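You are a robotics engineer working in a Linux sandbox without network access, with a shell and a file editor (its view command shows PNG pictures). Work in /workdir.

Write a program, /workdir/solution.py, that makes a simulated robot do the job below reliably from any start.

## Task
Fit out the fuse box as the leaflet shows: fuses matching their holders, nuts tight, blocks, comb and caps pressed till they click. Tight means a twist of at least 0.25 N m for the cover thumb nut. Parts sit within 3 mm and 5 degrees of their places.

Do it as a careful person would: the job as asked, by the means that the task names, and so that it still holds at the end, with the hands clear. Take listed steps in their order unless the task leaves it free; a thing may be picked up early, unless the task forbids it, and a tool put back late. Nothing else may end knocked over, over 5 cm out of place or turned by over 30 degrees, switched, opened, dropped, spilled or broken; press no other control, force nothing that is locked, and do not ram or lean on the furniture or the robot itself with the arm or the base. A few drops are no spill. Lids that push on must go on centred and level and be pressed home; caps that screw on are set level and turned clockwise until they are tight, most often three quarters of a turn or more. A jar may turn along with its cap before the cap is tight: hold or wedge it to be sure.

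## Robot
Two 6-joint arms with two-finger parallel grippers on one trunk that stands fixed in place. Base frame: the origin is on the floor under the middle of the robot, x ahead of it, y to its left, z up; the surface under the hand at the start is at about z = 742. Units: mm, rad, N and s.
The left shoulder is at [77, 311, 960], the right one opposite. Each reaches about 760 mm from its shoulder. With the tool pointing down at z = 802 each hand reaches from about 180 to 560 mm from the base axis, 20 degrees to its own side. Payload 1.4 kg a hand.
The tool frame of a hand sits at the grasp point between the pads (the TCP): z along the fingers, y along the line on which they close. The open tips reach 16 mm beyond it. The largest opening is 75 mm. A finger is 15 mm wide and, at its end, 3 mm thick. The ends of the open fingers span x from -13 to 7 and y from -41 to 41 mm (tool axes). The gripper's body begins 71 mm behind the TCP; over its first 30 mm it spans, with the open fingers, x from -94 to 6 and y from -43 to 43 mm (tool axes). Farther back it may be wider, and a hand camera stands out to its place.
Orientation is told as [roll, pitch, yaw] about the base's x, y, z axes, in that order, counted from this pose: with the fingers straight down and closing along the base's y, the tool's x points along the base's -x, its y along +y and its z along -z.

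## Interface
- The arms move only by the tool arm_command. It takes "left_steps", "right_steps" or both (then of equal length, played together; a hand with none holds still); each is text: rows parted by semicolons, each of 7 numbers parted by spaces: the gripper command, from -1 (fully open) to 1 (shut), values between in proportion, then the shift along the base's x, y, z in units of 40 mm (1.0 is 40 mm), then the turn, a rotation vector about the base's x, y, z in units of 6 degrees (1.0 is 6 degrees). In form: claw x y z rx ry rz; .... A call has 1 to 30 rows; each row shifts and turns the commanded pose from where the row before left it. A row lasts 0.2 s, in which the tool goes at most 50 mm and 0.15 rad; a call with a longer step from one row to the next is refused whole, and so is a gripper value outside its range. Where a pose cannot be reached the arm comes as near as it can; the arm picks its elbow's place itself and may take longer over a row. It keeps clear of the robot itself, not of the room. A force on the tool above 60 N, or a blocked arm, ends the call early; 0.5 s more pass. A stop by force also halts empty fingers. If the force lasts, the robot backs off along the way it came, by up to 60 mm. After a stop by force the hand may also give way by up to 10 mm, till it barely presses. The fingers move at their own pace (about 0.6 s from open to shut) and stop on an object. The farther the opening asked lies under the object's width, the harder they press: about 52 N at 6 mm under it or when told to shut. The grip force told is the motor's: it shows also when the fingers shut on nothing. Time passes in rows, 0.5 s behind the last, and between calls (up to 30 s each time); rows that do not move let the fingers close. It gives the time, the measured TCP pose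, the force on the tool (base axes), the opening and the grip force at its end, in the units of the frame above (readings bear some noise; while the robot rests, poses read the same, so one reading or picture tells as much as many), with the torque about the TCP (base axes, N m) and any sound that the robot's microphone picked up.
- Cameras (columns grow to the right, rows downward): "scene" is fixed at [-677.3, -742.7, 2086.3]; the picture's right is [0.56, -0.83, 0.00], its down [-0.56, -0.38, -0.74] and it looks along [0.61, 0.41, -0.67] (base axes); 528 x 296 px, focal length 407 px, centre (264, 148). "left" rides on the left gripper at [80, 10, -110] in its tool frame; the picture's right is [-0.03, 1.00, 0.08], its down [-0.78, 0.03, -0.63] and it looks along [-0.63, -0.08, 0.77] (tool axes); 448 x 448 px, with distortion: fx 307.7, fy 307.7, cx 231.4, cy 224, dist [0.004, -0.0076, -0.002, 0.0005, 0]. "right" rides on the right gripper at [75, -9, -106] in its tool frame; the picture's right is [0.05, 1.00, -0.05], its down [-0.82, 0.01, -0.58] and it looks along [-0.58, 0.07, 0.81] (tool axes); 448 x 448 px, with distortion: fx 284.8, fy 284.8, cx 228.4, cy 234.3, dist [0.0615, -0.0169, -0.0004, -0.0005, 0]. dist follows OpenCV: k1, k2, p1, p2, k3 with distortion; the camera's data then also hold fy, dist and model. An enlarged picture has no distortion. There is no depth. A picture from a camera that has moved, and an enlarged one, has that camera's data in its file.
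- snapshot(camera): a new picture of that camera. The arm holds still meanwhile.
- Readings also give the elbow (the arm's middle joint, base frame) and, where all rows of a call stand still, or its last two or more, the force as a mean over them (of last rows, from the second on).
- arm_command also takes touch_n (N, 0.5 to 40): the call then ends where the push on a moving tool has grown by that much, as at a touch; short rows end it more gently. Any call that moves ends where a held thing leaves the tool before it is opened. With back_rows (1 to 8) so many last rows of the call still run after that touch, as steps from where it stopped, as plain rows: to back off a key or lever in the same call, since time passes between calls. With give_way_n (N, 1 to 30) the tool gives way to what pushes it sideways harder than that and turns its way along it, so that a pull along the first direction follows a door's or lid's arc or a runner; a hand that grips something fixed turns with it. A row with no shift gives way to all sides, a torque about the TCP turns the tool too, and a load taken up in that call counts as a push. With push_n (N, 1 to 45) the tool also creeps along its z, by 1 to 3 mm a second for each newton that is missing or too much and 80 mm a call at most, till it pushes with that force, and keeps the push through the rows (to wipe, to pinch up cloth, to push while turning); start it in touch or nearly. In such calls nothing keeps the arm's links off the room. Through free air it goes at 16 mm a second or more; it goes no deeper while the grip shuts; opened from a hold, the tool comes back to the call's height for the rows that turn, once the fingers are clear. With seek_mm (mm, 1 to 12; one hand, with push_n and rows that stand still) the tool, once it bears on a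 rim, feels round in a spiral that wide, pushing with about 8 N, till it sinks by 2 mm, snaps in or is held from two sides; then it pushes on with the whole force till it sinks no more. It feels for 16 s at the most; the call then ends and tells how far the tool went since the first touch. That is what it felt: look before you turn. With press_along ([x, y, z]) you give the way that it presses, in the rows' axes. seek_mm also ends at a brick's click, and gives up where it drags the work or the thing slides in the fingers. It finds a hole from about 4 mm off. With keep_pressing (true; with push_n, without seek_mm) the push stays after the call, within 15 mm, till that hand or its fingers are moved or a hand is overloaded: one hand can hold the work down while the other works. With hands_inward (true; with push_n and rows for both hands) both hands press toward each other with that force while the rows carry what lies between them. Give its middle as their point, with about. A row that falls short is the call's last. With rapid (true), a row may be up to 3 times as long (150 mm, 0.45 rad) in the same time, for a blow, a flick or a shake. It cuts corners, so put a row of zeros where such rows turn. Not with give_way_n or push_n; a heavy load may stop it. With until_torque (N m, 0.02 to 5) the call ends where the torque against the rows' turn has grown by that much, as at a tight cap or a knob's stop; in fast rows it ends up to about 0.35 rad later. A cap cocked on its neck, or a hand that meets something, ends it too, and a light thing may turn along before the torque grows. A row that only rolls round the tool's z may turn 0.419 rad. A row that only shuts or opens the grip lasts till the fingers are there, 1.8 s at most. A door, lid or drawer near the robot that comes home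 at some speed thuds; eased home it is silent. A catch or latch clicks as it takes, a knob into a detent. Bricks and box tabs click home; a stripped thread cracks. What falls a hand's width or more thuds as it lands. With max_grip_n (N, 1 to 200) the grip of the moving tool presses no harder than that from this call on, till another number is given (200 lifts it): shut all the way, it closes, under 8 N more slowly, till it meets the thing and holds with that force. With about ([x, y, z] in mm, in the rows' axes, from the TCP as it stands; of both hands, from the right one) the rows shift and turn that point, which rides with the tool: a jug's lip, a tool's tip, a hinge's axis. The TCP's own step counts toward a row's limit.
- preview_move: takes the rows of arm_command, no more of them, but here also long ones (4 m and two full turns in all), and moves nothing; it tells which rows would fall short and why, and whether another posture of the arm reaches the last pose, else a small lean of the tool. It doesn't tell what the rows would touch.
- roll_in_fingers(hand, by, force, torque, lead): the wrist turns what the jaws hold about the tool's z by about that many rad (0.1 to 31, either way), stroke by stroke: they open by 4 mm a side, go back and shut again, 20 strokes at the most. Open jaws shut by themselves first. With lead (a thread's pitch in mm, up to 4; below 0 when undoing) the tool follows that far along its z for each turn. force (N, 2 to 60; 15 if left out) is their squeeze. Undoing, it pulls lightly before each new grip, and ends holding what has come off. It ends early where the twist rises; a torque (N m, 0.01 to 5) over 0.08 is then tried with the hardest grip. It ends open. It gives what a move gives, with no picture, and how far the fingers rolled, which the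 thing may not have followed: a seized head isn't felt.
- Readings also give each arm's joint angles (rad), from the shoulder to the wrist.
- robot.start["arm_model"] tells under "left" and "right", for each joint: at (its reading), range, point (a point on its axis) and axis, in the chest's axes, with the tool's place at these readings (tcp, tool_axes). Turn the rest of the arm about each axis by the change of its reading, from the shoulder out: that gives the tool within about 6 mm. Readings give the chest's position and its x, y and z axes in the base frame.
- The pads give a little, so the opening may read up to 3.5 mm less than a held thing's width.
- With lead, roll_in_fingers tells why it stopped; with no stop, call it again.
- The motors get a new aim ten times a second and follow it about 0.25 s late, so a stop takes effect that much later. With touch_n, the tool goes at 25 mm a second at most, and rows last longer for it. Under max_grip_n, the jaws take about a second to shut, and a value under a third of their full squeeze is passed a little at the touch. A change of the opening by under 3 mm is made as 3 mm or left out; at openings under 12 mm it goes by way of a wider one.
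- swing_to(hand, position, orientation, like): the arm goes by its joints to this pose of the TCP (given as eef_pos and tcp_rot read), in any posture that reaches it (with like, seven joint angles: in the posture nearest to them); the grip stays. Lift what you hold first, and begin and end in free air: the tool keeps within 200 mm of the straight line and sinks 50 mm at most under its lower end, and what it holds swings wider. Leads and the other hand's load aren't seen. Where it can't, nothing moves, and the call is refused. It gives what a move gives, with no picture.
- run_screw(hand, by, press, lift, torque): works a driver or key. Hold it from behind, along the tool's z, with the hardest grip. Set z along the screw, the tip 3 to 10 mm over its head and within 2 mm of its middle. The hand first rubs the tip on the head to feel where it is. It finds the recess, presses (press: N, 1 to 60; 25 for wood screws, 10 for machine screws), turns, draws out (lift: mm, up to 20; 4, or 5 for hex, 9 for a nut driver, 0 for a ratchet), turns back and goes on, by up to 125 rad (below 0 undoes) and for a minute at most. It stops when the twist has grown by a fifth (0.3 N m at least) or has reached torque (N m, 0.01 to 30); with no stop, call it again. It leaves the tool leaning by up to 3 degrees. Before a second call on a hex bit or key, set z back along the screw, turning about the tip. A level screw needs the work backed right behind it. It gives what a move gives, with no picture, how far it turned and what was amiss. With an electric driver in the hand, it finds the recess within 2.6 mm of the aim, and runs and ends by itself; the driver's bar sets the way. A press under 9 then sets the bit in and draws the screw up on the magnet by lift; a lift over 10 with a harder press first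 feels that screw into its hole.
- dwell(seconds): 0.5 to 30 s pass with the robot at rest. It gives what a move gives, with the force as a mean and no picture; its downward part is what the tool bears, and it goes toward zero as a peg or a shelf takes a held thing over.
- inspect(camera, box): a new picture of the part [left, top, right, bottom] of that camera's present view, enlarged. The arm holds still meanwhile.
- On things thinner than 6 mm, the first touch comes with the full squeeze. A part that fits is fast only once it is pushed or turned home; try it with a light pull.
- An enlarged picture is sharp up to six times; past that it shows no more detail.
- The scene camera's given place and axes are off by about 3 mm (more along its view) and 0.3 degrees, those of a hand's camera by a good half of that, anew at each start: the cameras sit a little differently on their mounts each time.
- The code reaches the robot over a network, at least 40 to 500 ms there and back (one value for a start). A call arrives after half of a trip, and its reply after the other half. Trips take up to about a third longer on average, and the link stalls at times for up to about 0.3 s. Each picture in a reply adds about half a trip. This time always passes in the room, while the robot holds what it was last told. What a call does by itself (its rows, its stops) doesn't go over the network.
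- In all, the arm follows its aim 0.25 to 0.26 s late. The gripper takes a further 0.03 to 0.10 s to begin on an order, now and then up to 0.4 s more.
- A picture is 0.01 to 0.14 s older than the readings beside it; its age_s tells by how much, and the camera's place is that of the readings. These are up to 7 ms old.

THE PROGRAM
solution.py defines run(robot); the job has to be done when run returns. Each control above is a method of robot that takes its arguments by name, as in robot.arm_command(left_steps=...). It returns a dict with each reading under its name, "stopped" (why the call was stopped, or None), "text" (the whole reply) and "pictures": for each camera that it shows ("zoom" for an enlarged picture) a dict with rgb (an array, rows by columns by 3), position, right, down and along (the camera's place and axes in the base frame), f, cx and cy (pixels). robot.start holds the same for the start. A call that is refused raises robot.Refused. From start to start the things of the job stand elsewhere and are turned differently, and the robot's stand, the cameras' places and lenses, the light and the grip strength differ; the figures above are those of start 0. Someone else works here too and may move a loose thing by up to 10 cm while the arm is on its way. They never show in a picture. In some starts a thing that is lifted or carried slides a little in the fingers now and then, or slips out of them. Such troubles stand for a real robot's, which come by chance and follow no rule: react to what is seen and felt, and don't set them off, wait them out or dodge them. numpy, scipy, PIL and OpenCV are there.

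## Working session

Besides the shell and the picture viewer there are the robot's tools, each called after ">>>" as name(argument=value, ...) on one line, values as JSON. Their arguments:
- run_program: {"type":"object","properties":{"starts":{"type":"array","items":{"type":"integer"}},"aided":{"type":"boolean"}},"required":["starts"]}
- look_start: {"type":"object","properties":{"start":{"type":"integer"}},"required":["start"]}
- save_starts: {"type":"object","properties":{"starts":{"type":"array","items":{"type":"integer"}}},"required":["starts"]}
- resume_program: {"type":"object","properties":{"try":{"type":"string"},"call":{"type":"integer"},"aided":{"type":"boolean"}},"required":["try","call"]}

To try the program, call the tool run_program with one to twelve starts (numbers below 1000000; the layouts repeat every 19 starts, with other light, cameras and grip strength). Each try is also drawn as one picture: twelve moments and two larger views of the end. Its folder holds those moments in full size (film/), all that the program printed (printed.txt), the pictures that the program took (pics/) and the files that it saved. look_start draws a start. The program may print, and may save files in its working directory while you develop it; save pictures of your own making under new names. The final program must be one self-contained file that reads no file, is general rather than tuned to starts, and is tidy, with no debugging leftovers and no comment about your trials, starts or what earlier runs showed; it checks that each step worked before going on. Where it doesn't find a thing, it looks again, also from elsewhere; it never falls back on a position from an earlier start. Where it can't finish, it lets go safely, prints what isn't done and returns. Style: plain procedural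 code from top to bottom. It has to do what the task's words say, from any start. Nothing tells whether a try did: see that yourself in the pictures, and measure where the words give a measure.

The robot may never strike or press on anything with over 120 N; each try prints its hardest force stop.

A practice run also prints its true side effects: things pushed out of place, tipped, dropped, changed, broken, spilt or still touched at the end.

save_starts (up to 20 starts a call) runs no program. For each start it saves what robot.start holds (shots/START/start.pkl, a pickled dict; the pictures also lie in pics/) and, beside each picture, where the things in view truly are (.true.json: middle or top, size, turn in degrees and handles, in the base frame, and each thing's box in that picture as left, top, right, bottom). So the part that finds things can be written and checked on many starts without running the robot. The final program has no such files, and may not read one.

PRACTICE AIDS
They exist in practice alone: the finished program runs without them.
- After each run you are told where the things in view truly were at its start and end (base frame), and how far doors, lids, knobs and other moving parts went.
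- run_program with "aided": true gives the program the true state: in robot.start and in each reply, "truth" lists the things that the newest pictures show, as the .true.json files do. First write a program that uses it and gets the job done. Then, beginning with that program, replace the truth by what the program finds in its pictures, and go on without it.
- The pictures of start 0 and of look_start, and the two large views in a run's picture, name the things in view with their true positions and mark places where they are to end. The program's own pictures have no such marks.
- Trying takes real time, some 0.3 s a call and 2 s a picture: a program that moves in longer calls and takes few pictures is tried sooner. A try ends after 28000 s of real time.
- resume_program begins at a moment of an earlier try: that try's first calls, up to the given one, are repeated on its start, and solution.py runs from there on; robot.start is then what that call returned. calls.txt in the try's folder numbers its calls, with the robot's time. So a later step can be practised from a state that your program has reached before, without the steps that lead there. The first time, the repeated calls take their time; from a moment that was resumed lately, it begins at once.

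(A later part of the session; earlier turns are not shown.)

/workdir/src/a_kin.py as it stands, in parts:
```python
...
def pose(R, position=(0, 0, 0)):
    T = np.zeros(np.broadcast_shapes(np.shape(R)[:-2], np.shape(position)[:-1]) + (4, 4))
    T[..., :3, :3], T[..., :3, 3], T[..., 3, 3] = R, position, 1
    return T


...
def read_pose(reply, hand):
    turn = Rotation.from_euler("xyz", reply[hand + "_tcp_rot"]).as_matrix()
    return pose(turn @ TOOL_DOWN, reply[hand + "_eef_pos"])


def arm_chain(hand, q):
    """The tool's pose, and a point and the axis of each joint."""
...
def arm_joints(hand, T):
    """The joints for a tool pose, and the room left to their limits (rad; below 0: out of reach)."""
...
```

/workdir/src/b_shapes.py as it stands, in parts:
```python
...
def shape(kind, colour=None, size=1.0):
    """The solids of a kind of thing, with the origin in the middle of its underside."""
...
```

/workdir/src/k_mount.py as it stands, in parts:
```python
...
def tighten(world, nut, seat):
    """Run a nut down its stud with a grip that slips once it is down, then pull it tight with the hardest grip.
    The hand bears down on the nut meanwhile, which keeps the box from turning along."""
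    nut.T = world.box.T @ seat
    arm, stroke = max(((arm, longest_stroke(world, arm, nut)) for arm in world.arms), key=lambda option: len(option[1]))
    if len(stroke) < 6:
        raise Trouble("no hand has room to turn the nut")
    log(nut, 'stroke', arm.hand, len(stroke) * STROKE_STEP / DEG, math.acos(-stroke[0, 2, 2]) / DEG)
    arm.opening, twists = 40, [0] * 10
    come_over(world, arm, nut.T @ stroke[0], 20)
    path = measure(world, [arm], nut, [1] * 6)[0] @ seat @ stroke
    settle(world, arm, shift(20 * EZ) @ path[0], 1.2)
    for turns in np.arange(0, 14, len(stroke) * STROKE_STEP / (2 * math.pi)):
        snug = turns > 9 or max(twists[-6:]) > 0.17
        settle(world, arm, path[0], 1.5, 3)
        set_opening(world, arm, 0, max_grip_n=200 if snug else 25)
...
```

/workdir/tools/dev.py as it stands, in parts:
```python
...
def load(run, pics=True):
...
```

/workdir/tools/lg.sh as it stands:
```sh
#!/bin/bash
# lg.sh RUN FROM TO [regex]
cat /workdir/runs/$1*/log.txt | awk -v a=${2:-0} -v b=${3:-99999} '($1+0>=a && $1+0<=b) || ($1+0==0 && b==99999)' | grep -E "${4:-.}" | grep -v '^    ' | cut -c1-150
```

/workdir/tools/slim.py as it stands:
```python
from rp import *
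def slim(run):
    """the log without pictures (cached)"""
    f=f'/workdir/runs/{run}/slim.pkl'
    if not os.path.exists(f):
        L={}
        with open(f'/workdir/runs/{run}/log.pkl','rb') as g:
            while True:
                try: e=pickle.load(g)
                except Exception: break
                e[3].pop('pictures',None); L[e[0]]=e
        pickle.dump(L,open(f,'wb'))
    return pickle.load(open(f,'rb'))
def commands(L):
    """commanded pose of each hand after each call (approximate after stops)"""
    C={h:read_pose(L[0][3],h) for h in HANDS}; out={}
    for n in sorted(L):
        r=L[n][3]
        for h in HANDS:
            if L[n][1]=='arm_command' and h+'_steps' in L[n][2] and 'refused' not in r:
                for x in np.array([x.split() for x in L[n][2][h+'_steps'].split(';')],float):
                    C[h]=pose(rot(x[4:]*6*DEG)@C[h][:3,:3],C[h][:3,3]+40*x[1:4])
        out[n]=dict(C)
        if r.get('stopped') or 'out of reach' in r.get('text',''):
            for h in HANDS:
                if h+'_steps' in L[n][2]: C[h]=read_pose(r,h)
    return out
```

>>> run_program(starts=[191,192,197,203,204,205,206,207], aided=true)

```text
start 191: the program ran to its end; ended at 1372 s after 1047 calls; force stops 0; side effects: none; picture: runs/039_start191/film.png
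truly, at the start (base frame, mm): blue cartridge fuse middle [575.0, 506.0, 754.0], turned 88.0 degrees; red cartridge fuse middle [351.0, 164.0, 754.0], turned 94.0 degrees; green cartridge fuse middle [373.0, 309.0, 754.0], turned 36.0 degrees; yellow cartridge fuse middle [528.0, 420.0, 754.0], turned -110.0 degrees; fuse box cover middle [543.0, -195.0, 758.0], turned -77.0 degrees; blue fuse holder middle [459.0, 473.0, 745.0], turned -92.0 degrees; fuse cap middle [457.0, -249.0, 745.0], turned 135.0 degrees; red fuse holder middle [436.0, 368.0, 745.0], turned 96.0 degrees; fuse cap middle [382.0, 184.0, 745.0], turned 81.0 degrees; green fuse holder middle [268.0, 365.0, 745.0], turned 174.0 degrees; fuse cap middle [466.0, -402.0, 745.0], turned -6.0 degrees; yellow fuse holder middle [614.0, 569.0, 745.0], turned -79.0 degrees; fuse cap middle [379.0, -44.0, 745.0], turned -69.0 degrees; isolator block middle [488.0, 275.0, 767.0], turned -108.0 degrees; busbar comb middle [731.0, 316.0, 739.0], turned 59.0 degrees; cover thumb nut middle [363.0, -251.0, 741.0], turned -57.0 degrees
truly, at the end (base frame, mm): blue cartridge fuse middle [575.0, 506.0, 754.0], turned 88.0 degrees; red cartridge fuse middle [351.0, 164.0, 754.0], turned 94.0 degrees; green cartridge fuse middle [373.0, 309.0, 754.0], turned 36.0 degrees; yellow cartridge fuse middle [528.0, 420.0, 754.0], turned -110.0 degrees; fuse box cover middle [485.0, 82.0, 806.0], turned -89.0 degrees; blue fuse holder middle [485.0, 97.0, 789.0], turned -90.0 degrees; fuse cap middle [457.0, -249.0, 745.0], turned 135.0 degrees; red fuse holder middle [485.0, 74.0, 789.0], turned -90.0 degrees; fuse cap middle [341.0, 451.0, 745.0], turned 53.0 degrees; green fuse holder middle [485.0, 50.0, 789.0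], turned -90.0 degrees; fuse cap middle [466.0, -402.0, 745.0], turned -6.0 degrees; yellow fuse holder middle [486.0, 26.0, 789.0], turned -90.0 degrees; fuse cap middle [356.0, -379.0, 745.0], turned -1.0 degrees; isolator block middle [485.0, 128.0, 794.0], turned -90.0 degrees; busbar comb middle [525.0, 77.0, 797.0], turned -89.0 degrees; cover thumb nut middle [485.0, 172.0, 828.0], turned -99.0 degrees
Trying again: that is out of the right arm's reach
1047 ValueError('math domain error')
102

start 192: the program ran to its end; ended at 1040 s after 794 calls; force stops 0; side effects: none; picture: runs/039_start192/film.png
truly, at the start (base frame, mm): blue cartridge fuse middle [466.0, 400.0, 754.0], turned -46.0 degrees; red cartridge fuse middle [444.0, 588.0, 754.0], turned -2.0 degrees; yellow cartridge fuse middle [289.0, 185.0, 754.0], turned 39.0 degrees; fuse box cover middle [530.0, -152.0, 758.0], turned -79.0 degrees; blue fuse holder middle [413.0, 466.0, 762.0], turned -77.0 degrees; fuse cap middle [631.0, 232.0, 746.0], turned 128.0 degrees; red fuse holder middle [442.0, 316.0, 762.0], turned -53.0 degrees; green fuse holder middle [576.0, 547.0, 746.0], turned -81.0 degrees; fuse cap middle [366.0, -207.0, 746.0], turned -3.0 degrees; yellow fuse holder middle [308.0, 539.0, 746.0], turned -58.0 degrees; fuse cap middle [497.0, -313.0, 746.0], turned 67.0 degrees; isolator block middle [283.0, 373.0, 753.0], turned 78.0 degrees; busbar comb middle [692.0, 450.0, 740.0], turned -3.0 degrees; cover thumb nut middle [376.0, -78.0, 742.0], turned 99.0 degrees; cover thumb nut middle [663.0, -104.0, 742.0], turned 52.0 degrees; fuse rack middle [564.0, 395.0, 745.0], turned -86.0 degrees
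truly, at the end (base frame, mm): blue cartridge fuse middle [466.0, 400.0, 754.0], turned -46.0 degrees; red cartridge fuse middle [444.0, 588.0, 754.0], turned -2.0 degrees; yellow cartridge fuse middle [289.0, 185.0, 754.0], turned 39.0 degrees; fuse box cover middle [498.0, 121.0, 804.0], turned -85.0 degrees; blue fuse holder middle [496.0, 135.0, 787.0], turned -85.0 degrees; fuse cap middle [631.0, 232.0, 746.0], turned 128.0 degrees; red fuse holder middle [498.0, 113.0, 787.0], turned -85.0 degrees; green fuse holder middle [499.0, 91.0, 787.0], turned -85.0 degrees; yellow fuse holder middle [502.0, 69.0, 787.0], turned -85.0 degrees; isolator block middle [494.0, 165.0, 792.0], turned -86.0 degrees; busbar comb middle [534.0, 120.0, 795.0], turned -85.0 degrees; cover thumb nut middle [490.0, 206.0, 825.0], turned 128.0 degrees; cover thumb nut middle [663.0, -104.0, 742.0], turned 52.0 degrees; fuse box base middle [497.0, 120.0, 780.0], turned -85.0 degrees; fuse rack middle [564.0, 395.0, 745.0], turned -86.0 degrees; fuse box leaflet middle [823.0, 173.0, 864.0], turned -91.0 degrees
794 ValueError('math domain error')
87

start 197: the program ran to its end; ended at 2943 s after 2143 calls; force stops 2, the hardest at 60 N; side effects: the hand isn't clear of fusebox nut; picture: runs/039_start197/film.png
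truly, at the start (base frame, mm): blue cartridge fuse middle [411.0, 314.0, 753.0], turned 104.0 degrees; red cartridge fuse middle [568.0, 489.0, 753.0], turned -47.0 degrees; fuse box cover middle [582.0, -302.0, 757.0], turned -87.0 degrees; blue fuse holder middle [507.0, 354.0, 746.0], turned -33.0 degrees; fuse cap middle [481.0, -445.0, 745.0], turned 18.0 degrees; red fuse holder middle [482.0, 190.0, 761.0], turned -89.0 degrees; fuse cap middle [417.0, -284.0, 745.0], turned -110.0 degrees; green fuse holder middle [321.0, 315.0, 746.0], turned -120.0 degrees; fuse cap middle [356.0, -63.0, 745.0], turned -3.0 degrees; yellow fuse holder middle [485.0, 258.0, 761.0], turned -112.0 degrees; fuse cap middle [240.0, -378.0, 745.0], turned 106.0 degrees; isolator block middle [321.0, 48.0, 752.0], turned 164.0 degrees; busbar comb middle [713.0, 166.0, 740.0], turned 85.0 degrees; cover thumb nut middle [477.0, -380.0, 742.0], turned 126.0 degrees; cover thumb nut middle [330.0, -328.0, 742.0], turned 22.0 degrees; fuse box base middle [506.0, -34.0, 778.0], turned -114.0 degrees
truly, at the end (base frame, mm): blue cartridge fuse middle [411.0, 314.0, 753.0], turned 104.0 degrees; red cartridge fuse middle [568.0, 489.0, 753.0], turned -47.0 degrees; fuse box cover middle [496.0, -30.0, 799.0], turned -114.0 degrees; blue fuse holder middle [503.0, -17.0, 784.0], turned -114.0 degrees; fuse cap middle [481.0, -445.0, 745.0], turned 18.0 degrees; red fuse holder middle [494.0, -35.0, 784.0], turned -114.0 degrees; fuse cap middle [417.0, -284.0, 745.0], turned -110.0 degrees; green fuse holder middle [486.0, -54.0, 784.0], turned -114.0 degrees; fuse cap middle [356.0, -63.0, 745.0], turned -3.0 degrees; yellow fuse holder middle [477.0, -73.0, 784.0], turned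 -114.0 degrees; fuse cap middle [240.0, -378.0, 745.0], turned 106.0 degrees; isolator block middle [514.0, 8.0, 788.0], turned -115.0 degrees; busbar comb middle [527.0, -47.0, 791.0], turned -115.0 degrees; cover thumb nut middle [530.0, 43.0, 814.0], turned -46.0 degrees; cover thumb nut middle [375.0, -359.0, 742.0], turned -141.0 degrees; fuse box base middle [497.0, -29.0, 778.0], turned -114.0 degrees
Trying again: stopped in row 1 (left hand): the force on the tool passed its limit at 60 N (the readings are from after the stop); the commanded pose is now the measured one
Trying again: that is out of the left arm's reach
Trying again: the nut is not on its seat
Trying again: the nut could not be brought to its seat
Trying again: the fingers closed to 0.0 mm, not on the nut
Trying again: the nut could not be brought to its seat
Trying again: the fingers closed to 0.0 mm, not on the nut
2143 Trouble('stopped in row 1 (right hand): the force on the tool passed its limit a
168

start 203: the program ran to its end; ended at 3347 s after 2168 calls; force stops 0; side effects: none; picture: runs/039_start203/film.png
truly, at the start (base frame, mm): blue cartridge fuse middle [503.0, 304.0, 763.0], turned 79.0 degrees; red cartridge fuse middle [377.0, 275.0, 763.0], turned 75.0 degrees; green cartridge fuse middle [328.0, 349.0, 763.0], turned -23.0 degrees; yellow cartridge fuse middle [362.0, 176.0, 763.0], turned -34.0 degrees; fuse box cover middle [637.0, -204.0, 766.0], turned -75.0 degrees; blue fuse holder middle [612.0, 551.0, 755.0], turned -141.0 degrees; fuse cap middle [465.0, -182.0, 754.0], turned 9.0 degrees; red fuse holder middle [414.0, 505.0, 755.0], turned -177.0 degrees; fuse cap middle [446.0, -297.0, 754.0], turned -152.0 degrees; green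 fuse holder middle [309.0, 119.0, 755.0], turned 10.0 degrees; fuse cap middle [433.0, -391.0, 754.0], turned -142.0 degrees; yellow fuse holder middle [402.0, 361.0, 771.0], turned -101.0 degrees; fuse cap middle [548.0, -342.0, 754.0], turned 6.0 degrees; isolator block middle [483.0, 235.0, 775.0], turned -90.0 degrees; busbar comb middle [757.0, 339.0, 749.0], turned 47.0 degrees; cover thumb nut middle [374.0, 8.0, 751.0], turned 156.0 degrees
truly, at the end (base frame, mm): red cartridge fuse middle [496.0, 58.0, 816.0], turned -137.0 degrees; green cartridge fuse middle [494.0, 37.0, 816.0], turned 105.0 degrees; yellow cartridge fuse middle [493.0, 15.0, 816.0], turned 134.0 degrees; fuse box cover middle [496.0, 65.0, 810.0], turned -93.0 degrees; blue fuse holder middle [496.0, 80.0, 794.0], turned -93.0 degrees; fuse cap middle [495.0, 59.0, 832.0], turned 27.0 degrees; red fuse holder middle [495.0, 59.0, 795.0], turned -93.0 degrees; green fuse holder middle [494.0, 37.0, 795.0], turned -93.0 degrees; fuse cap middle [493.0, 16.0, 832.0], turned 100.0 degrees; yellow fuse holder middle [493.0, 16.0, 795.0], turned -93.0 degrees; fuse cap middle [494.0, 38.0, 832.0], turned 76.0 degrees; isolator block middle [498.0, 109.0, 799.0], turned -93.0 degrees; busbar comb middle [532.0, 61.0, 802.0], turned -93.0 degrees; cover thumb nut middle [499.0, 149.0, 826.0], turned -37.0 degrees; cover thumb nut middle [491.0, -17.0, 826.0], turned -20.0 degrees
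Trying again: the red fuse does not go home
Trying again: the arm did not get there
Trying again: the arm did not get there
155

start 204: the program ran to its end; ended at 3225 s after 2700 calls; force stops 0; side effects: fusebox fuse blue is still touched; picture: runs/039_start204/film.png
truly, at the start (base frame, mm): blue cartridge fuse middle [318.0, -67.0, 750.0], turned -119.0 degrees; red cartridge fuse middle [479.0, 218.0, 750.0], turned -174.0 degrees; green cartridge fuse middle [535.0, 149.0, 750.0], turned -119.0 degrees; fuse box cover middle [515.0, -287.0, 753.0], turned -95.0 degrees; blue fuse holder middle [319.0, 328.0, 741.0], turned 46.0 degrees; fuse cap middle [288.0, -270.0, 741.0], turned -157.0 degrees; red fuse holder middle [574.0, 493.0, 741.0], turned 153.0 degrees; fuse cap middle [691.0, -459.0, 741.0], turned -118.0 degrees; green fuse holder middle [253.0, 72.0, 741.0], turned -34.0 degrees; fuse cap middle [516.0, -520.0, 741.0], turned 18.0 degrees; yellow fuse holder middle [467.0, 336.0, 741.0], turned -16.0 degrees; fuse cap middle [329.0, -363.0, 741.0], turned -48.0 degrees; isolator block middle [466.0, 154.0, 762.0], turned -82.0 degrees; busbar comb middle [767.0, 329.0, 736.0], turned 156.0 degrees; cover thumb nut middle [371.0, -230.0, 738.0], turned -117.0 degrees; cover thumb nut middle [330.0, -21.0, 738.0], turned 46.0 degrees
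truly, at the end (base frame, mm): blue cartridge fuse middle [499.0, -27.0, 829.0], turned -126.0 degrees; red cartridge fuse middle [479.0, 218.0, 750.0], turned -174.0 degrees; green cartridge fuse middle [535.0, 149.0, 750.0], turned -119.0 degrees; fuse box cover middle [504.0, -37.0, 799.0], turned -95.0 degrees; blue fuse holder middle [504.0, -22.0, 782.0], turned -95.0 degrees; red fuse holder middle [502.0, -44.0, 782.0], turned -95.0 degrees; fuse cap middle [691.0, -459.0, 741.0], turned -118.0 degrees; green fuse holder middle [501.0, -67.0, 782.0], turned -95.0 degrees; fuse cap middle [516.0, -520.0, 741.0], turned 18.0 degrees; yellow fuse holder middle [498.0, -89.0, 782.0], turned -95.0 degrees; fuse cap middle [329.0, -363.0, 741.0], turned -48.0 degrees; isolator block middle [507.0, 7.0, 787.0], turned -95.0 degrees; busbar comb middle [540.0, -44.0, 790.0], turned -95.0 degrees; cover thumb nut middle [510.0, 48.0, 814.0], turned -15.0 degrees; cover thumb nut middle [496.0, -123.0, 814.0], turned -27.0 degrees; fuse box base middle [503.0, -37.0, 776.0], turned -95.0 degrees
Trying again: the fingers closed to 9.2 mm, not on the comb
Trying again: stopped in row 6 (right hand): the held thing left the tool; the commanded pose is now the measured one
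Trying again: the blue fuse does not go home
Trying again: the blue fuse does not go home
Trying again: the blue fuse does not go home
Trying again: the blue fuse does not go home
2701 SystemExit('too many calls')
183

start 205: the program ran to its end; ended at 2693 s after 1965 calls; force stops 0; side effects: none; picture: runs/039_start205/film.png
truly, at the start (base frame, mm): blue cartridge fuse middle [750.0, 316.0, 754.0], turned -109.0 degrees; red cartridge fuse middle [705.0, 345.0, 754.0], turned -90.0 degrees; green cartridge fuse middle [531.0, 203.0, 754.0], turned 15.0 degrees; yellow cartridge fuse middle [680.0, 473.0, 754.0], turned 170.0 degrees; fuse box cover middle [496.0, -247.0, 758.0], turned -109.0 degrees; blue fuse holder middle [386.0, 182.0, 746.0], turned 168.0 degrees; fuse cap middle [355.0, -318.0, 746.0], turned -18.0 degrees; red fuse holder middle [376.0, 512.0, 746.0], turned -132.0 degrees; fuse cap middle [261.0, -28.0, 746.0], turned 157.0 degrees; green fuse holder middle [263.0, 279.0, 746.0], turned -84.0 degrees; fuse cap middle [309.0, -140.0, 746.0], turned 168.0 degrees; yellow fuse holder middle [491.0, 308.0, 762.0], turned -92.0 degrees; fuse cap middle [572.0, -382.0, 746.0], turned 124.0 degrees; isolator block middle [425.0, 408.0, 753.0], turned 81.0 degrees; busbar comb middle [652.0, 13.0, 740.0], turned -109.0 degrees; cover thumb nut middle [409.0, -373.0, 742.0], turned 12.0 degrees
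truly, at the end (base frame, mm): blue cartridge fuse middle [750.0, 316.0, 754.0], turned -109.0 degrees; red cartridge fuse middle [705.0, 345.0, 754.0], turned -90.0 degrees; yellow cartridge fuse middle [680.0, 473.0, 754.0], turned 170.0 degrees; fuse box cover middle [499.0, 35.0, 804.0], turned -92.0 degrees; blue fuse holder middle [499.0, 50.0, 787.0], turned -93.0 degrees; fuse cap middle [355.0, -318.0, 746.0], turned -18.0 degrees; red fuse holder middle [499.0, 27.0, 787.0], turned -93.0 degrees; fuse cap middle [261.0, -28.0, 746.0], turned 157.0 degrees; green fuse holder middle [497.0, 5.0, 787.0], turned -93.0 degrees; fuse cap middle [309.0, -140.0, 746.0], turned 168.0 degrees; yellow fuse holder middle [497.0, -17.0, 787.0], turned -93.0 degrees; fuse cap middle [572.0, -382.0, 746.0], turned 124.0 degrees; isolator block middle [501.0, 79.0, 792.0], turned -93.0 degrees; busbar comb middle [536.0, 29.0, 795.0], turned -93.0 degrees; cover thumb nut middle [503.0, 120.0, 820.0], turned -55.0 degrees; cover thumb nut middle [412.0, -447.0, 742.0], turned -118.0 degrees
Trying again: the nut could not be brought to its seat
Trying again: the nut could not be brought to its seat
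Trying again: the nut could not be brought to its seat
Trying again: the nut could not be brought to its seat
Trying again: the nut could not be brought to its seat
1965 Trouble('the nut could not be brought to its seat')
181

start 206: the program ran to its end; ended at 1694 s after 1088 calls; force stops 0; side effects: none; picture: runs/039_start206/film.png
truly, at the start (base frame, mm): blue cartridge fuse middle [400.0, 411.0, 754.0], turned -156.0 degrees; red cartridge fuse middle [657.0, 208.0, 754.0], turned 176.0 degrees; green cartridge fuse middle [702.0, 193.0, 754.0], turned 128.0 degrees; yellow cartridge fuse middle [711.0, 88.0, 754.0], turned -27.0 degrees; fuse box cover middle [572.0, -135.0, 757.0], turned -80.0 degrees; blue fuse holder middle [425.0, 351.0, 746.0], turned 102.0 degrees; fuse cap middle [396.0, -3.0, 745.0], turned 59.0 degrees; red fuse holder middle [367.0, 529.0, 746.0], turned -115.0 degrees; green fuse holder middle [317.0, 374.0, 746.0], turned -65.0 degrees; fuse cap middle [413.0, -94.0, 745.0], turned -12.0 degrees; yellow fuse holder middle [302.0, 264.0, 746.0], turned 128.0 degrees; fuse cap middle [365.0, -261.0, 745.0], turned 154.0 degrees; isolator block middle [459.0, 275.0, 766.0], turned -80.0 degrees; busbar comb middle [515.0, 593.0, 740.0], turned -17.0 degrees; cover thumb nut middle [428.0, -181.0, 742.0], turned 88.0 degrees; cover thumb nut middle [399.0, -134.0, 742.0], turned 11.0 degrees
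truly, at the end (base frame, mm): blue cartridge fuse middle [400.0, 411.0, 754.0], turned -156.0 degrees; red cartridge fuse middle [657.0, 208.0, 754.0], turned 176.0 degrees; green cartridge fuse middle [702.0, 193.0, 754.0], turned 128.0 degrees; yellow cartridge fuse middle [711.0, 88.0, 754.0], turned -27.0 degrees; fuse box cover middle [499.0, 102.0, 801.0], turned -76.0 degrees; blue fuse holder middle [494.0, 115.0, 785.0], turned -76.0 degrees; fuse cap middle [396.0, -3.0, 745.0], turned 59.0 degrees; red fuse holder middle [499.0, 95.0, 785.0], turned -76.0 degrees; green fuse holder middle [505.0, 74.0, 785.0], turned -76.0 degrees; fuse cap middle [413.0, -94.0, 745.0], turned -12.0 degrees; yellow fuse holder middle [510.0, 54.0, 785.0], turned -76.0 degrees; isolator block middle [487.0, 143.0, 789.0], turned -76.0 degrees; busbar comb middle [533.0, 107.0, 792.0], turned -76.0 degrees; cover thumb nut middle [478.0, 181.0, 820.0], turned -63.0 degrees; cover thumb nut middle [399.0, -134.0, 742.0], turned 11.0 degrees; fuse box base middle [498.0, 101.0, 779.0], turned -76.0 degrees
Trying again: that is out of the right arm's reach
Trying again: the arm did not get there
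1088 ValueError('math domain error')
104

start 207: the program ran to its end; ended at 1774 s after 1190 calls; force stops 0; side effects: fusebox cover is still touched; picture: runs/039_start207/film.png
truly, at the start (base frame, mm): blue cartridge fuse middle [501.0, 358.0, 756.0], turned -115.0 degrees; green cartridge fuse middle [458.0, 271.0, 756.0], turned -96.0 degrees; fuse box cover middle [678.0, -357.0, 760.0], turned -79.0 degrees; blue fuse holder middle [475.0, 405.0, 748.0], turned 67.0 degrees; fuse cap middle [416.0, -364.0, 748.0], turned 32.0 degrees; red fuse holder middle [411.0, 290.0, 748.0], turned 3.0 degrees; fuse cap middle [424.0, -31.0, 748.0], turned -172.0 degrees; green fuse holder middle [766.0, 427.0, 748.0], turned -172.0 degrees; fuse cap middle [418.0, -263.0, 748.0], turned 8.0 degrees; yellow fuse holder middle [517.0, 130.0, 748.0], turned 159.0 degrees; fuse cap middle [427.0, -432.0, 748.0], turned -179.0 degrees; isolator block middle [385.0, 56.0, 755.0], turned -148.0 degrees; busbar comb middle [765.0, 197.0, 743.0], turned 12.0 degrees; cover thumb nut middle [437.0, -92.0, 745.0], turned -51.0 degrees; cover thumb nut middle [562.0, -437.0, 745.0], turned 38.0 degrees; fuse rack middle [613.0, 230.0, 748.0], turned -76.0 degrees
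truly, at the end (base frame, mm): blue cartridge fuse middle [501.0, 358.0, 756.0], turned -115.0 degrees; green cartridge fuse middle [458.0, 271.0, 756.0], turned -96.0 degrees; fuse box cover middle [331.0, 148.0, 760.0], turned 15.0 degrees; blue fuse holder middle [500.0, -69.0, 787.0], turned -108.0 degrees; red fuse holder middle [494.0, -89.0, 787.0], turned -108.0 degrees; fuse cap middle [356.0, -319.0, 748.0], turned 173.0 degrees; green fuse holder middle [487.0, -109.0, 787.0], turned -108.0 degrees; yellow fuse holder middle [481.0, -129.0, 787.0], turned -108.0 degrees; fuse cap middle [427.0, -432.0, 748.0], turned -179.0 degrees; isolator block middle [509.0, -43.0, 791.0], turned -108.0 degrees; busbar comb middle [528.0, -97.0, 794.0], turned -108.0 degrees; cover thumb nut middle [365.0, -487.0, 745.0], turned -108.0 degrees; cover thumb nut middle [562.0, -437.0, 745.0], turned 38.0 degrees; fuse rack middle [613.0, 230.0, 748.0], turned -76.0 degrees; fuse box base middle [496.0, -83.0, 780.0], turned -108.0 degrees
Trying again: that is out of the left arm's reach
Trying again: stopped in row 5 (right hand): the held thing left the tool; the commanded pose is now the measured one
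Trying again: the fingers closed to 0.0 mm, not on the cover
Trying again: the fingers closed to 0.0 mm, not on the cover
Trying again: the fingers closed to 0.0 mm, not on the cover
Trying again: the fingers closed to 0.0 mm, not on the cover
1190 Trouble('the fingers closed to 0.0 mm, not on the cover')
109
```

```bash
cd /workdir; sed -i 's/math.acos(-stroke\[0, 2, 2\])/math.acos(min(1, -stroke[0, 2, 2]))/' src/k_mount.py; for s in 191 197 203 204 206 207; do echo "== $s"; grep TROU runs/039_start$s/log.txt | sed -E 's/ TROUBLE//; s/; the commanded pose is now the measured one//; s/\(the readings[^)]*\)//; s/fit_part deliver//' | cut -c1-170 | uniq -f1; done; tools/lg.sh 039_start203 1190 2200 'off|lowered|MISS|DONE' | grep -E 'fuse' | head -60 | cut -c1-90
```

```text
== 191
786  that is out of the right arm's reach @  hand_over steer 
== 197
706  stopped in row 1 (left hand): the force on the tool passed its limit at 60 N  @  pick_up close_on set_opening play 
745  that is out of the left arm's reach @  hand_over steer 
1122  the nut is not on its seat @  mount secure check_seat 
1496  the nut could not be brought to its seat @  
1600  the fingers closed to 0.0 mm, not on the nut @  pick_up close_on 
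1931  the nut could not be brought to its seat @  
2083  the fingers closed to 0.0 mm, not on the nut @  pick_up close_on 
== 203
1514  the red fuse does not go home @  mount 
1997  the arm did not get there @  mount watch travel play 
== 204
640  the fingers closed to 9.2 mm, not on the comb @  pick_up close_on 
1150  stopped in row 6 (right hand): the held thing left the tool @  mount secure tighten steer play 
1527  the blue fuse does not go home @  mount 
== 206
655  that is out of the right arm's reach @  hand_over steer 
968  the arm did not get there @  mount watch travel play 
== 207
944  that is out of the left arm's reach @  hand_over steer 
1043  stopped in row 5 (right hand): the held thing left the tool @  put_down come_over travel play 
1093  the fingers closed to 0.0 mm, not on the cover @  pick_up close_on 
1207 bfuse off [1.8 -0.1 -0.5 5.1 3.0 40] (2, 1.2) T? 
1219 bfuse off [-0.1 -0.1 -0.3 1.4 0.2 27.9] (7, 1.2) T? 
1231 bfuse off [-0.2 1.3 -6.2 -2.0 -0.9 23.0] (7, 0.6) T? 
1243 bfuse off [0.5 -0.8 0.2 -0.7 0.5 27.4] (7, 0.8) T? 
1252 bfuse lowered [-1.3 -0.4 0.3] [-1.2 0.6 2.9] 
1257 bfuse DONE T? 
1278 rfuse off [0.1 1.9 -0.4 -1.7 -0.9 31] (1, 0.5) T? 
1290 rfuse off [0.6 0.3 -0.4 -1.3 0.8 25.1] (7, 1.6) T? 
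1302 rfuse off [-0.2 -0.5 -0.1 0.6 -0.9 29.6] (7, 0.7) T? 
1314 rfuse off [0.3 -0.4 -0.0 0.3 0.7 27.7] (7, 1.1) T? 
1320 rfuse lowered [1.1 -0.5 13.5] [0.4 -0.5 4.5] 
1320 rfuse MISS T? 
1326 rfuse off [0.4 0.3 0.1 0.9 0.2 28.6] (7, 1.1) T? 
1338 rfuse off [2.5 0.6 1.0 0.6 2.9 26.6] (7, 1.3) T? 
1350 rfuse off [-0.1 -0.3 -0.0 0.7 -0.8 28.0] (7, 1.9) T? 
1362 rfuse off [-0.9 -0.3 -0.0 -0.7 0.2 26.9] (7, 1.2) T? 
1367 rfuse lowered [0.1 -0.0 20.1] [-0.9 -0.7 6.5] 
1367 rfuse MISS T? 
1373 rfuse off [-0.1 -0.4 -0.5 1.0 -2.5 29.0] (7, 1.2) T? 
1385 rfuse off [-0.3 0.6 -0.0 0.8 -0.5 27.9] (7, 1.9) T? 
1390 rfuse off [-0.2 -0.0 -0.0 2.2 -0.1 27.7] (1, 0.3) T? 
1402 rfuse off [0.2 0.0 -0.2 -1.0 0.9 27.4] (7, 0.7) T? 
1405 rfuse lowered [2.1 1.0 22.5] [0.3 0.1 2.4] 
1405 rfuse MISS T? 
1411 rfuse off [-0.1 -0.4 -0.1 -1.3 -1.5 29.1] (7, 0.7) T? 
1423 rfuse off [0.1 0.5 -0.1 0.2 0.1 27.2] (7, 0.9) T? 
1426 rfuse lowered [0.6 -0.7 21.8] [-2.1 1.1 4.2] 
1426 rfuse MISS T? 
1432 rfuse off [0.4 -0.4 0.1 0.4 0.3 26.7] (7, 0.9) T? 
1435 rfuse lowered [-0.3 -0.7 21.2] [0.6 -1.3 5.6] 
1435 rfuse MISS T? 
1441 rfuse off [0.9 -0.2 -0.1 0.9 -1.4 28.6] (7, 0.9) T? 
1453 rfuse off [-1.1 -0.4 0.1 1.5 -0.1 28.1] (7, 1.3) T? 
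1459 rfuse off [-0.0 0.1 0.0 0.6 -0.2 27.8] (2, 0.4) T? 
1471 rfuse off [0.6 0.2 -0.0 -0.5 1.2 25.2] (7, 0.6) T? 
1477 rfuse lowered [-0.6 -0.2 14.2] [0.0 -0.6 4.5] 
1477 rfuse MISS T? 
1483 rfuse off [-0.9 0.9 5.8 -1.1 0.3 25.8] (7, 0.6) T? 
1489 rfuse off [0.2 0.7 -0.0 -0.9 -0.1 26.6] (2, 0.4) T? 
1501 rfuse off [-0.1 -0.9 0.1 1.7 -1.0 29.3] (7, 2.2) T? 
1510 rfuse off [0.3 1.5 -0.2 -2.9 0.3 27.1] (5, 0.4) T? 
1513 rfuse lowered [0.5 -0.7 21.1] [0.0 -0.6 4.5] 
1513 rfuse MISS T? 
1563 rfuse off [-1.0 -1.4 -0.1 -1.8 -4.9 40] (5, 4.1) T? 
1575 rfuse off [-1.2 -0.0 0.1 -1.3 -3.7 33] (7, 4.3) T? 
1587 rfuse off [-0.9 0.3 0.2 0.0 -4.3 31] (7, 3.0) T? 
1599 rfuse off [-0.8 -0.1 -0.0 0.9 -4.0 31] (7, 4.1) T? 
1612 rfuse lowered [-0.9 1.3 -0.4] [1.4 -0.8 0.8] 
1617 rfuse DONE T? 
1639 gfuse off [2.4 1.4 0.5 0.2 3.0 31] (1, 1.6) T? 
1651 gfuse off [-0.2 -0.4 -0.1 2.3 -0.2 27.3] (7, 0.8) T? 
1663 gfuse off [0.8 -1.0 -0.3 2.7 4.5 34] (7, 3.7) T? 
1675 gfuse off [-0.6 0.6 0.2 -2.3 0.0 27.6] (7, 1.1) T? 
1684 gfuse lowered [-0.5 0.4 -0.3] [-1.7 0.3 1.1] 
1689 gfuse DONE T? 
1711 yfuse off [-0.4 -0.9 -0.3 1.2 0.9 33] (0, 1.2) T? 
1723 yfuse off [0.1 1.2 0.3 -2.4 0.2 29.0] (7, 1.4) T? 
1735 yfuse off [0.3 -1.1 -0.4 2.6 0.8 28.8] (7, 3.1) T? 
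1747 yfuse off [-0.1 0.6 0.1 -0.6 1.2 27.2] (7, 1.4) T? 
1755 yfuse lowered [0.2 0.1 2.4] [0.6 -0.3 -0.2] 
```

```bash
cd /workdir && cat > /tmp/b.py <<'E'
import sys; sys.path[:0]=['/workdir/tools']
from slim import *
for s in (191,192,197,203,204,205,206,207):
    c=max(int(f.split('ck')[-1][:-4]) for f in glob.glob(f'/workdir/runs/039_start{s}/ck*.pkl'))
    S=np.array(pickle.load(open(f'/workdir/runs/039_start{s}/ck{c}.pkl','rb')).settled); print(s,len(S),S[:,0].mean().round(1),np.percentile(S[:,1],[50,90,98]))
L=slim('039_start203'); 
for n0 in (1711,1723):
    h=[h for h in HANDS if h+'_steps' in L[n0+1][2]][0]
    q0=None
    for n in range(n0+1,n0+9):
        T=read_pose(L[n][3],h); q=arm_joints(h,T)[0]
        x=np.array([x.split() for x in L[n][2][h+'_steps'].split(';')],float).sum(0)
        dc=arm_joints(h,pose(rot(x[4:]*6*DEG)@T[:3,:3],T[:3,3]+40*x[1:4]))[0]-q
        if q0 is not None: print(n,'%.1f'%(L[n][3]['time']-t0),(1000*dc).round(0).astype(int),(1000*(q-q0)).round(0).astype(int))
        q0=q; t0=L[n][3]['time']
    print(q)
E
python3 /tmp/b.py
```

```text
191 115 1.9 [0.8 1.8 1.9]
192 76 2.0 [0.85 1.75 2.25]
197 312 1.5 [1.   1.7  2.16]
203 225 2.6 [1.   1.9  3.91]
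204 242 3.7 [1.4  7.3  8.04]
205 194 1.9 [1.1  1.9  2.97]
206 94 2.0 [0.8  1.57 2.  ]
207 145 1.8 [0.8  1.7  2.12]
1713 1.0 [ -1  -9  21 -20   9   3] [ -1  -1  14 -18   8   1]
1714 1.0 [ 0 -8  0  0  1  2] [ 0 -3  9 -7  0  7]
1715 1.0 [-1 -6  6 -1  2 -3] [  0 -14   6  -4   4   1]
1716 1.0 [-1  5  0  3 -2 -4] [ 1  1  4  0 -2 -5]
1717 1.0 [-1  4  0  2  0  0] [ 0 -1  8 -5  0 -2]
1718 1.0 [-1  5 -5  6  0  1] [ 1  0  2  1  1 -3]
1719 1.0 [-2  5 -6  5 -1  3] [-2  2 -7 10  0  2]
[-0.48  0.94  0.91  1.23 -0.1   1.93]
1725 1.1 [-1 -2  5 -6  1  1] [-1  0  0  1  2  1]
1726 1.0 [ 0 -3  2 -6  0  1] [ -1  -6   6 -13   1   0]
1727 1.0 [ 1  2  0  5 -1  1] [-1  1 -1  3  0  2]
1728 1.0 [ 1  1  0  2 -1 -1] [ 2  2 -2  0  0 -2]
1729 1.1 [-1 -1  0  2 -1  1] [ -1   1 -11  17  -1  -1]
1730 1.0 [  0  -1   0 -11   1   1] [ -1  -2   3 -14  -1   2]
1731 1.1 [1 0 0 0 1 0] [ 4 -1  2 -1  0 -2]
[-0.47  0.94  0.92  1.21 -0.12  1.92]
```

```bash
cd /workdir && tools/lg.sh 039_start204 1160 1290 'LEG|closed|in hand|measure|off|lowered|step' | head -24| cut -c1-130; cat > /tmp/b.py <<'E'
import sys; sys.path[:0]=['/workdir/tools']
from slim import *
L=slim('039_start204'); 
import re
n0=[int(l.split()[0]) for l in open('/workdir/runs/039_start204/log.txt') if 'fuse off' in l][1]
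h=[h for h in HANDS if h+'_steps' in L[n0+1][2]][0]
q0=None
for n in range(n0+1,n0+9):
    T=read_pose(L[n][3],h); q=arm_joints(h,T)[0]
    x=np.array([x.split() for x in L[n][2][h+'_steps'].split(';')],float).sum(0)
    dc=arm_joints(h,pose(rot(x[4:]*6*DEG)@T[:3,:3],T[:3,3]+40*x[1:4]))[0]-q
    if q0 is not None: print(n,(1000*dc).round(0).astype(int),(1000*(q-q0)).round(0).astype(int),L[n][3][h+'_contact_force'])
    q0=q
print(h,q)
E
python3 /tmp/b.py
```

```text
1164 nut measure .74 [-0.0 -1.8 0.9 -0.2] .62 [-0.6 0.5 -0.1 -1.6 0.3 -2.8] #121
1170 nut measure .68 [0.6 -1.1 -3.0 -0.0] .44 [0.5 -0.2 -0.1 -1.1 -1.9 -0.1] #122
1195 nut measure .66 [0.1 -0.4 -0.1 0.2] .54 [-0.4 0.0 -0.0 -1.1 -0.9 -2.4] #123
1195 bfuse LEG right .28 seat 5.0 10.0 [310 -67] 
1206 bfuse closed 9.2 10.0 [0.1 -0.2 -0.0 -0.6 -1.1 0.9] 
1208 bfuse in hand .74 [0.6 0.2 0.1 -0.2 -0.1 0.1] #125
1218 bfuse measure .79 [-0.4 1.0 2.6 -0.5] .45 [0.3 3.5 0.0 -6.9 -0.6 0.4] #126
1224 bfuse measure .79 .71 [0.5 -3.3 -0.7 -2.0] [-0.1 -1.2 -1.6 1.5] .55 [-0.5 -4.6 -0.0 7.8 0.5 -0.0] #127
1224 bfuse off [-1.1 -5.0 -0.9 15.5 -6.2 28.4] (5, 6.5) T? 
1236 bfuse measure .76 .73 [0.4 -1.7 0.1 -1.4] [-0.2 0.0 -0.3 1.4] .62 [-0.1 -0.1 -0.2 0.0 -0.1 -0.1] #128
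1236 bfuse off [-0.9 -0.5 -0.2 2.9 -5.2 23.8] (7, 6.5) T? 
1248 bfuse measure .77 .73 [0.7 -1.2 -0.1 -1.3] [0.0 0.0 -0.4 1.4] .62 [-0.0 -0.1 -0.1 0.1 0.0 -0.0] #129
1248 bfuse off [-0.8 -0.3 -0.4 2.0 -5.1 23.9] (7, 5.4) T? 
1260 bfuse measure .77 .73 [0.6 -1.1 0.1 -1.5] [-0.1 0.1 -0.6 1.5] .62 [0.0 0.0 -0.1 -0.1 -0.0 0.0] #130
1260 bfuse off [-0.9 -0.2 -0.2 1.8 -5.3 23.9] (7, 5.7) T? 
1261  step [2.3 -2.8 23.4] 19.1 
1262 bfuse lowered [3.0 -2.7 23.1] [2.7 1.0 7.0] 
1268 bfuse measure .77 .74 [0.6 -0.9 0.4 -1.4] [0.2 0.1 -0.7 1.7] .63 [0.1 -0.2 -0.1 0.0 0.1 0.2] #131
1268 bfuse off [-0.7 -0.2 -0.1 1.4 -5.2 24.1] (7, 5.7) T? 
1280 bfuse measure .77 .75 [0.4 -0.5 0.7 -1.3] [-0.1 0.1 -0.4 1.6] .60 [0.0 -0.0 -0.1 -0.0 0.0 0.0] #132
1280 bfuse off [-0.7 -0.1 -0.3 1.4 -5.4 24.1] (7, 5.8) T? 
1238 [ 3  0  0 -1  3 -5] [  5  -5  13 -13   6  -2] [-8.2, -3.7, -0.6]
1239 [-4  0  0  1 -6  4] [-5  0 -1  1  0  3] [-1.7, -0.1, 1.5]
1240 [ 4  0  0  0 -1 -4] [ 4 -1  0  0  0  0] [8.3, 2.9, 2.2]
1241 [-3  0  0  0  0 -1] [-4  2 -2  2  1  2] [0.8, 0.9, 0.4]
1242 [ 3  0  0  0 -1 -3] [  5   6 -12   9  -3  -3] [-6.3, -2.7, -0.5]
1243 [-3  0  0  0  4  1] [ -2 -11  21 -16   3  -5] [2.7, 1.0, 2.2]
1244 [ 2  0  0  0 -4  5] [  0   6 -11  10  -1   2] [0.1, 0.2, 0.2]
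right [ 0.43  1.06  0.75  1.33  0.12 -1.84]
```

```bash
cd /workdir && cat > /tmp/b.py <<'E'
import sys; sys.path[:0]=['/workdir/tools']
from slim import *
def est(r,h):
    T=read_pose(r,h); q=arm_joints(h,T)[0]; _,P,A=arm_chain(h,q)
    F=np.array(r.get(h+'_mean force',r[h+'_contact_force'])); M=np.array(r[h+'_ft_torque'])
    return q-(1e-3*np.cross(A,T[:3,3]-P)@F+A@M)/JOINT_STIFFNESS,q
for s,h,cuts in ((204,'right',(0,180,600,1149,1300,1500)),(203,'left',(0,180,600,1500,1990)),(197,'left',(0,700,1000))):
    L=slim(f'039_start{s}'); C=commands(L)
    for a,b in zip(cuts,cuts[1:]):
        D=[];E=[]
        for n in range(a+3,b):
            if 'left_eef_pos' in L[n][3]:
                c,q=est(L[n][3],h); D.append(arm_chain(h,c)[0][:3,3]-C[n][h][:3,3]); E.append(read_pose(L[n][3],h)[:3,3]-C[n][h][:3,3])
        D=np.array(D); print(s,a,np.median(D,0),1.5*np.median(abs(D-np.median(D,0)),0),np.median(E,0))
L=slim('039_start204'); print([L[n][3]['right_eef_pos'] for n in (1149,1150,1151)],[L[n][3]['right_finger_gap'] for n in (1148,1149,1150,1151)])
E
python3 /tmp/b.py; tools/lg.sh 039_start204 880 1196 'twists|stroke|SEAT|DONE' | cut -c1-170 | tail -28
```

```text
204 0 [-0.93 -0.91  0.01] [3.88 2.64 1.71] [-0.66  0.18 -1.91]
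204 180 [-1.22  0.63 -0.54] [7.55 8.01 5.21] [-1.02 -1.16 -0.05]
204 600 [-4.46  3.18 -3.36] [6.93 5.93 3.91] [-1.22 -1.29 -0.31]
204 1149 [1.94 0.92 1.42] [18.75  9.33  7.96] [-2.19 -1.88  1.84]
204 1300 [ 0.46 -1.45  0.7 ] [21.93  8.15  7.24] [-2.59 -1.96  2.42]
203 0 [ 1.17  1.81 -1.61] [2.39 3.8  4.89] [ 1.78 -1.24 -2.58]
203 180 [0.55 1.5  0.74] [11.09  8.25  4.85] [-0.49  0.77 -0.19]
203 600 [2.16 3.07 2.13] [10.6   7.53  5.99] [1.48 0.47 0.71]
203 1500 [ 1.74 -0.37  2.89] [8.45 6.5  6.  ] [ 1.9  -1.32  2.69]
197 0 [ 0.67 -1.08 -0.05] [2.97 4.82 3.54] [ 1.13 -0.29  0.49]
197 700 [-2.34 -0.25 -2.71] [4.68 4.89 5.47] [-0.67 -0.37 -0.81]
[[514.2, -116.1, 825.3], [514.4, -117.1, 824.9], [514.4, -117.1, 824.9]] [23.7, 0.0, 0.0, 0.0]
925 nut twists 2.6 [4.0 4.0 4.0] T? 
933 nut twists 3.2 [1.0 9.0 6.0] T? 
942 nut twists 3.9 [8.0 5.0 3.0] T? 
951 nut twists 4.5 [7.0 4.0 7.0] T? 
962 nut twists 5.2 [4.0 4.0 6.0] T? 
971 nut twists 5.8 [8.0 1.0 1.0] T? 
981 nut twists 6.5 [1.0 10.0 37] T? 
991 nut twists 7.1 [1.0 45 56] T? 
996 nut SEATED? .53 [0.5 -0.7 1.0 1.3 1.1 -2.6] 
996 nut DONE T? 
1056 nut SEATED? .69 [-0.6 -1.5 -0.2 2.5 0.9 2.7] 
1056 nut stroke right 240.0 .00 
1067 nut twists .00 [1.0 4.0 2.0] T? 
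1077 nut twists .67 [4.0 3.0 1.0] T? 
1085 nut twists 1.3 [5.0 4.0 3.0] T? 
1094 nut twists 2.0 [3.0 5.0 4.0] T? 
1102 nut twists 2.7 [0.0 2.0 6.0] T? 
1110 nut twists 3.3 [4.0 1.0 3.0] T? 
1118 nut twists 4.0 [3.0 5.0 5.0] T? 
1126 nut twists 4.7 [6.0 0.0 1.0] T? 
1134 nut twists 5.3 [-1.0 3.0 2.0] T? 
1142 nut twists 6.0 [9.0 3.0 5.0] T? 
1164 nut SEATED? .62 [-1.3 0.4 -0.1 0.2 0.4 1.3] 
1164 nut stroke right 232.5 .00 
1181 nut twists .00 [0.0 0.0 35] T? 
1190 nut twists .65 [12.0 53] T? 
1195 nut SEATED? .54 [-0.3 -0.3 -0.2 -1.1 -1.1 -2.0] 
1195 nut DONE T? 
```

```bash
cd /workdir && cat > tools/fm.py <<'E'
"""fm.py RUN:n,n RUN:n ... -> /tmp/a.png (tiles of 300 px)"""
import sys,cv2,glob,numpy as np
T=[];S=int(sys.argv[1]) if sys.argv[1].isdigit() else 300
for a in sys.argv[1+sys.argv[1].isdigit():]:
    r,ns=a.split(':'); d=glob.glob(f'/workdir/runs/{r.replace("_","_start")}*')[0]
    for n in ns.split(','):
        im=cv2.imread(f'{d}/f{int(n):03d}.jpg'); h=im.shape[0]
        for k in range(im.shape[1]//h):
            t=cv2.resize(im[:,k*h:k*h+h],(S,S),interpolation=cv2.INTER_AREA); cv2.putText(t,f'{r[-3:]}#{n}',(3,14),0,.5,(0,255,255)); T.append(t)
W=min(len(T),1350//S); T+=[T[0]*0]*(-len(T)%W)
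cv2.imwrite('/tmp/a.png',np.vstack([np.hstack(T[i:i+W]) for i in range(0,len(T),W)]))
E
tools/lg.sh 039_start197 1085 1230 'SEAT|LEG|exam|twists|TROU' | cut -c1-110 | head -22; tools/lg.sh 039_start205 1000 1400 'nut (LEG|exam|DONE)' | head -10 | cut -c1-110; python3 tools/fm.py 039_204:125,126,127
```

```text
1116 nut SEATED? .14 [-0.7 -0.4 -1.0 6.8 -0.4 1.5] 
1119 nut SEATED? .27 [3.3 3.7 3.9 -0.6 -3.1 2.7] 
1122 nut SEATED? .27 [-1.9 -2.3 -0.1 -5.5 -5.2 2.4] 
1122  TROUBLE the nut is not on its seat @ fit_part deliver mount secure check_seat 
1132 nut SEATED? .30 [-1.4 4.0 -0.4 1.0 -1.0 1.3] 
1135 nut SEATED? .30 [-1.5 4.4 -5.1 1.1 -3.3 2.5] 
1138 nut SEATED? .31 [-1.5 -8.1 -0.5 -6.5 -0.3 4.9] 
1144 nut examine .54 [384 -307 743] [-0.2 -1.7 -0.8] #134
1146 nut examine .45 [495 -153 743] [2.3 0.0 0.0] #135
1148 nut examine .19 [384 -317 743] [1.4 0.1 0.0] #136
1150 nut examine .87 [383 -309 743] [0.5 1.9 -0.8] #137
1150 nut LEG right 6.2 table 15.0 25 [384 -307] 
1152 nut examine .76 [384 -307 743] [1.7 -2.2 -1.2] #138
1172 nut examine .85 [360 -380 743] [-2.0 0.8 -1.2] #141
1172 nut LEG right 6.2 table 15.0 25 [358 -379] 
1174 nut examine .85 [358 -379 743] [-0.4 -1.4 -1.1] #142
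1195 nut examine .83 [359 -379 743] [-2.5 1.7 -1.3] #145
1195 nut LEG right 6.2 table 15.0 25 [357 -378] 
1197 nut examine .78 [356 -378 743] [-0.3 1.3 -1.2] #146
1223 nut examine .79 [358 -381 743] [-0.4 -0.2 -1.0] #149
1223 nut LEG right 6.2 table 15.0 25 [358 -381] 
1225 nut examine .82 [358 -381 743] [-0.3 -1.5 -1.6] #150
1140 nut DONE T? 
1140 nut LEG right .28 seat 5.0 24.9 [409 -450] 
1143 nut examine .47 [409 -450 745] [0.9 1.3 -1.7] #114
1149 nut examine .62 [409 -449 745] [1.5 0.3 -1.2] #115
1149 nut LEG right .28 seat 5.0 24.9 [410 -449] 
1152 nut examine .45 [410 -449 745] [-0.4 0.1 -1.6] #116
1158 nut examine .60 [408 -449 745] [1.8 -0.2 -1.3] #117
1158 nut LEG right .28 seat 5.0 24.9 [410 -449] 
1160 nut examine .47 [410 -449 745] [-0.4 -1.2 -1.5] #118
1166 nut examine .61 [408 -449 745] [1.8 -0.1 -1.3] #119
```

View /tmp/a.png

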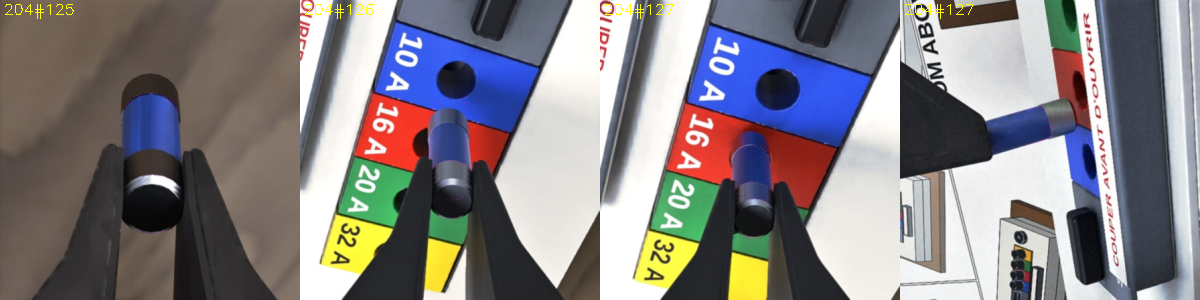

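```bash
cd /workdir && tools/lg.sh 039_start197 1040 1123 'nut' | cut -c1-120 | tail -12; python3 tools/fm.py 225 039_205:114,115 039_197:126,127,128,129,130,137,138,142
```

```text
1098 nut measure .64 .69 [-0.1 0.6 0.7 0.3] [-0.8 1.9 -0.4 0.5] .45 [0.0 -0.1 0.4 -0.2 -0.0 -0.2] #125
1098 nut off [-0.1 -0.3 0.5 -0.8 1.0 20.4] (0, 1.0) T[1.5 2.7 23.7]2 
1107 nut measure .63 .69 [0.7 -0.8 1.5 0.9] [-0.1 0.3 -0.3 0.6] .51 [0.2 -0.1 0.1 0.2 0.0 0.3] #126
1107 nut off [0.1 -0.0 0.2 -0.1 0.2 16.6] (5, 0.2) T[1.9 2.0 19.7]2 
1111 nut lowered [-0.7 0.2 8.1] [-1.3 -0.6 3.6] 
1116 nut measure .56 [1.0 -2.4 0.5 2.5] .14 [-0.7 -0.2 0.0 5.9 2.5 -0.1] #127
1116 nut SEATED? .14 [-0.7 -0.4 -1.0 6.8 -0.4 1.5] 
1119 nut measure .78 [-0.3 -2.3 2.0 -0.5] .27 [3.8 3.8 3.6 -1.7 -1.2 -2.0] #128
1119 nut SEATED? .27 [3.3 3.7 3.9 -0.6 -3.1 2.7] 
1122 nut measure .71 [-0.1 2.3 -0.1 0.5] .27 [-2.0 -2.2 -0.2 -3.5 -6.5 -0.8] #129
1122 nut SEATED? .27 [-1.9 -2.3 -0.1 -5.5 -5.2 2.4] 
1122  TROUBLE the nut is not on its seat @ fit_part deliver mount secure check_seat 
```

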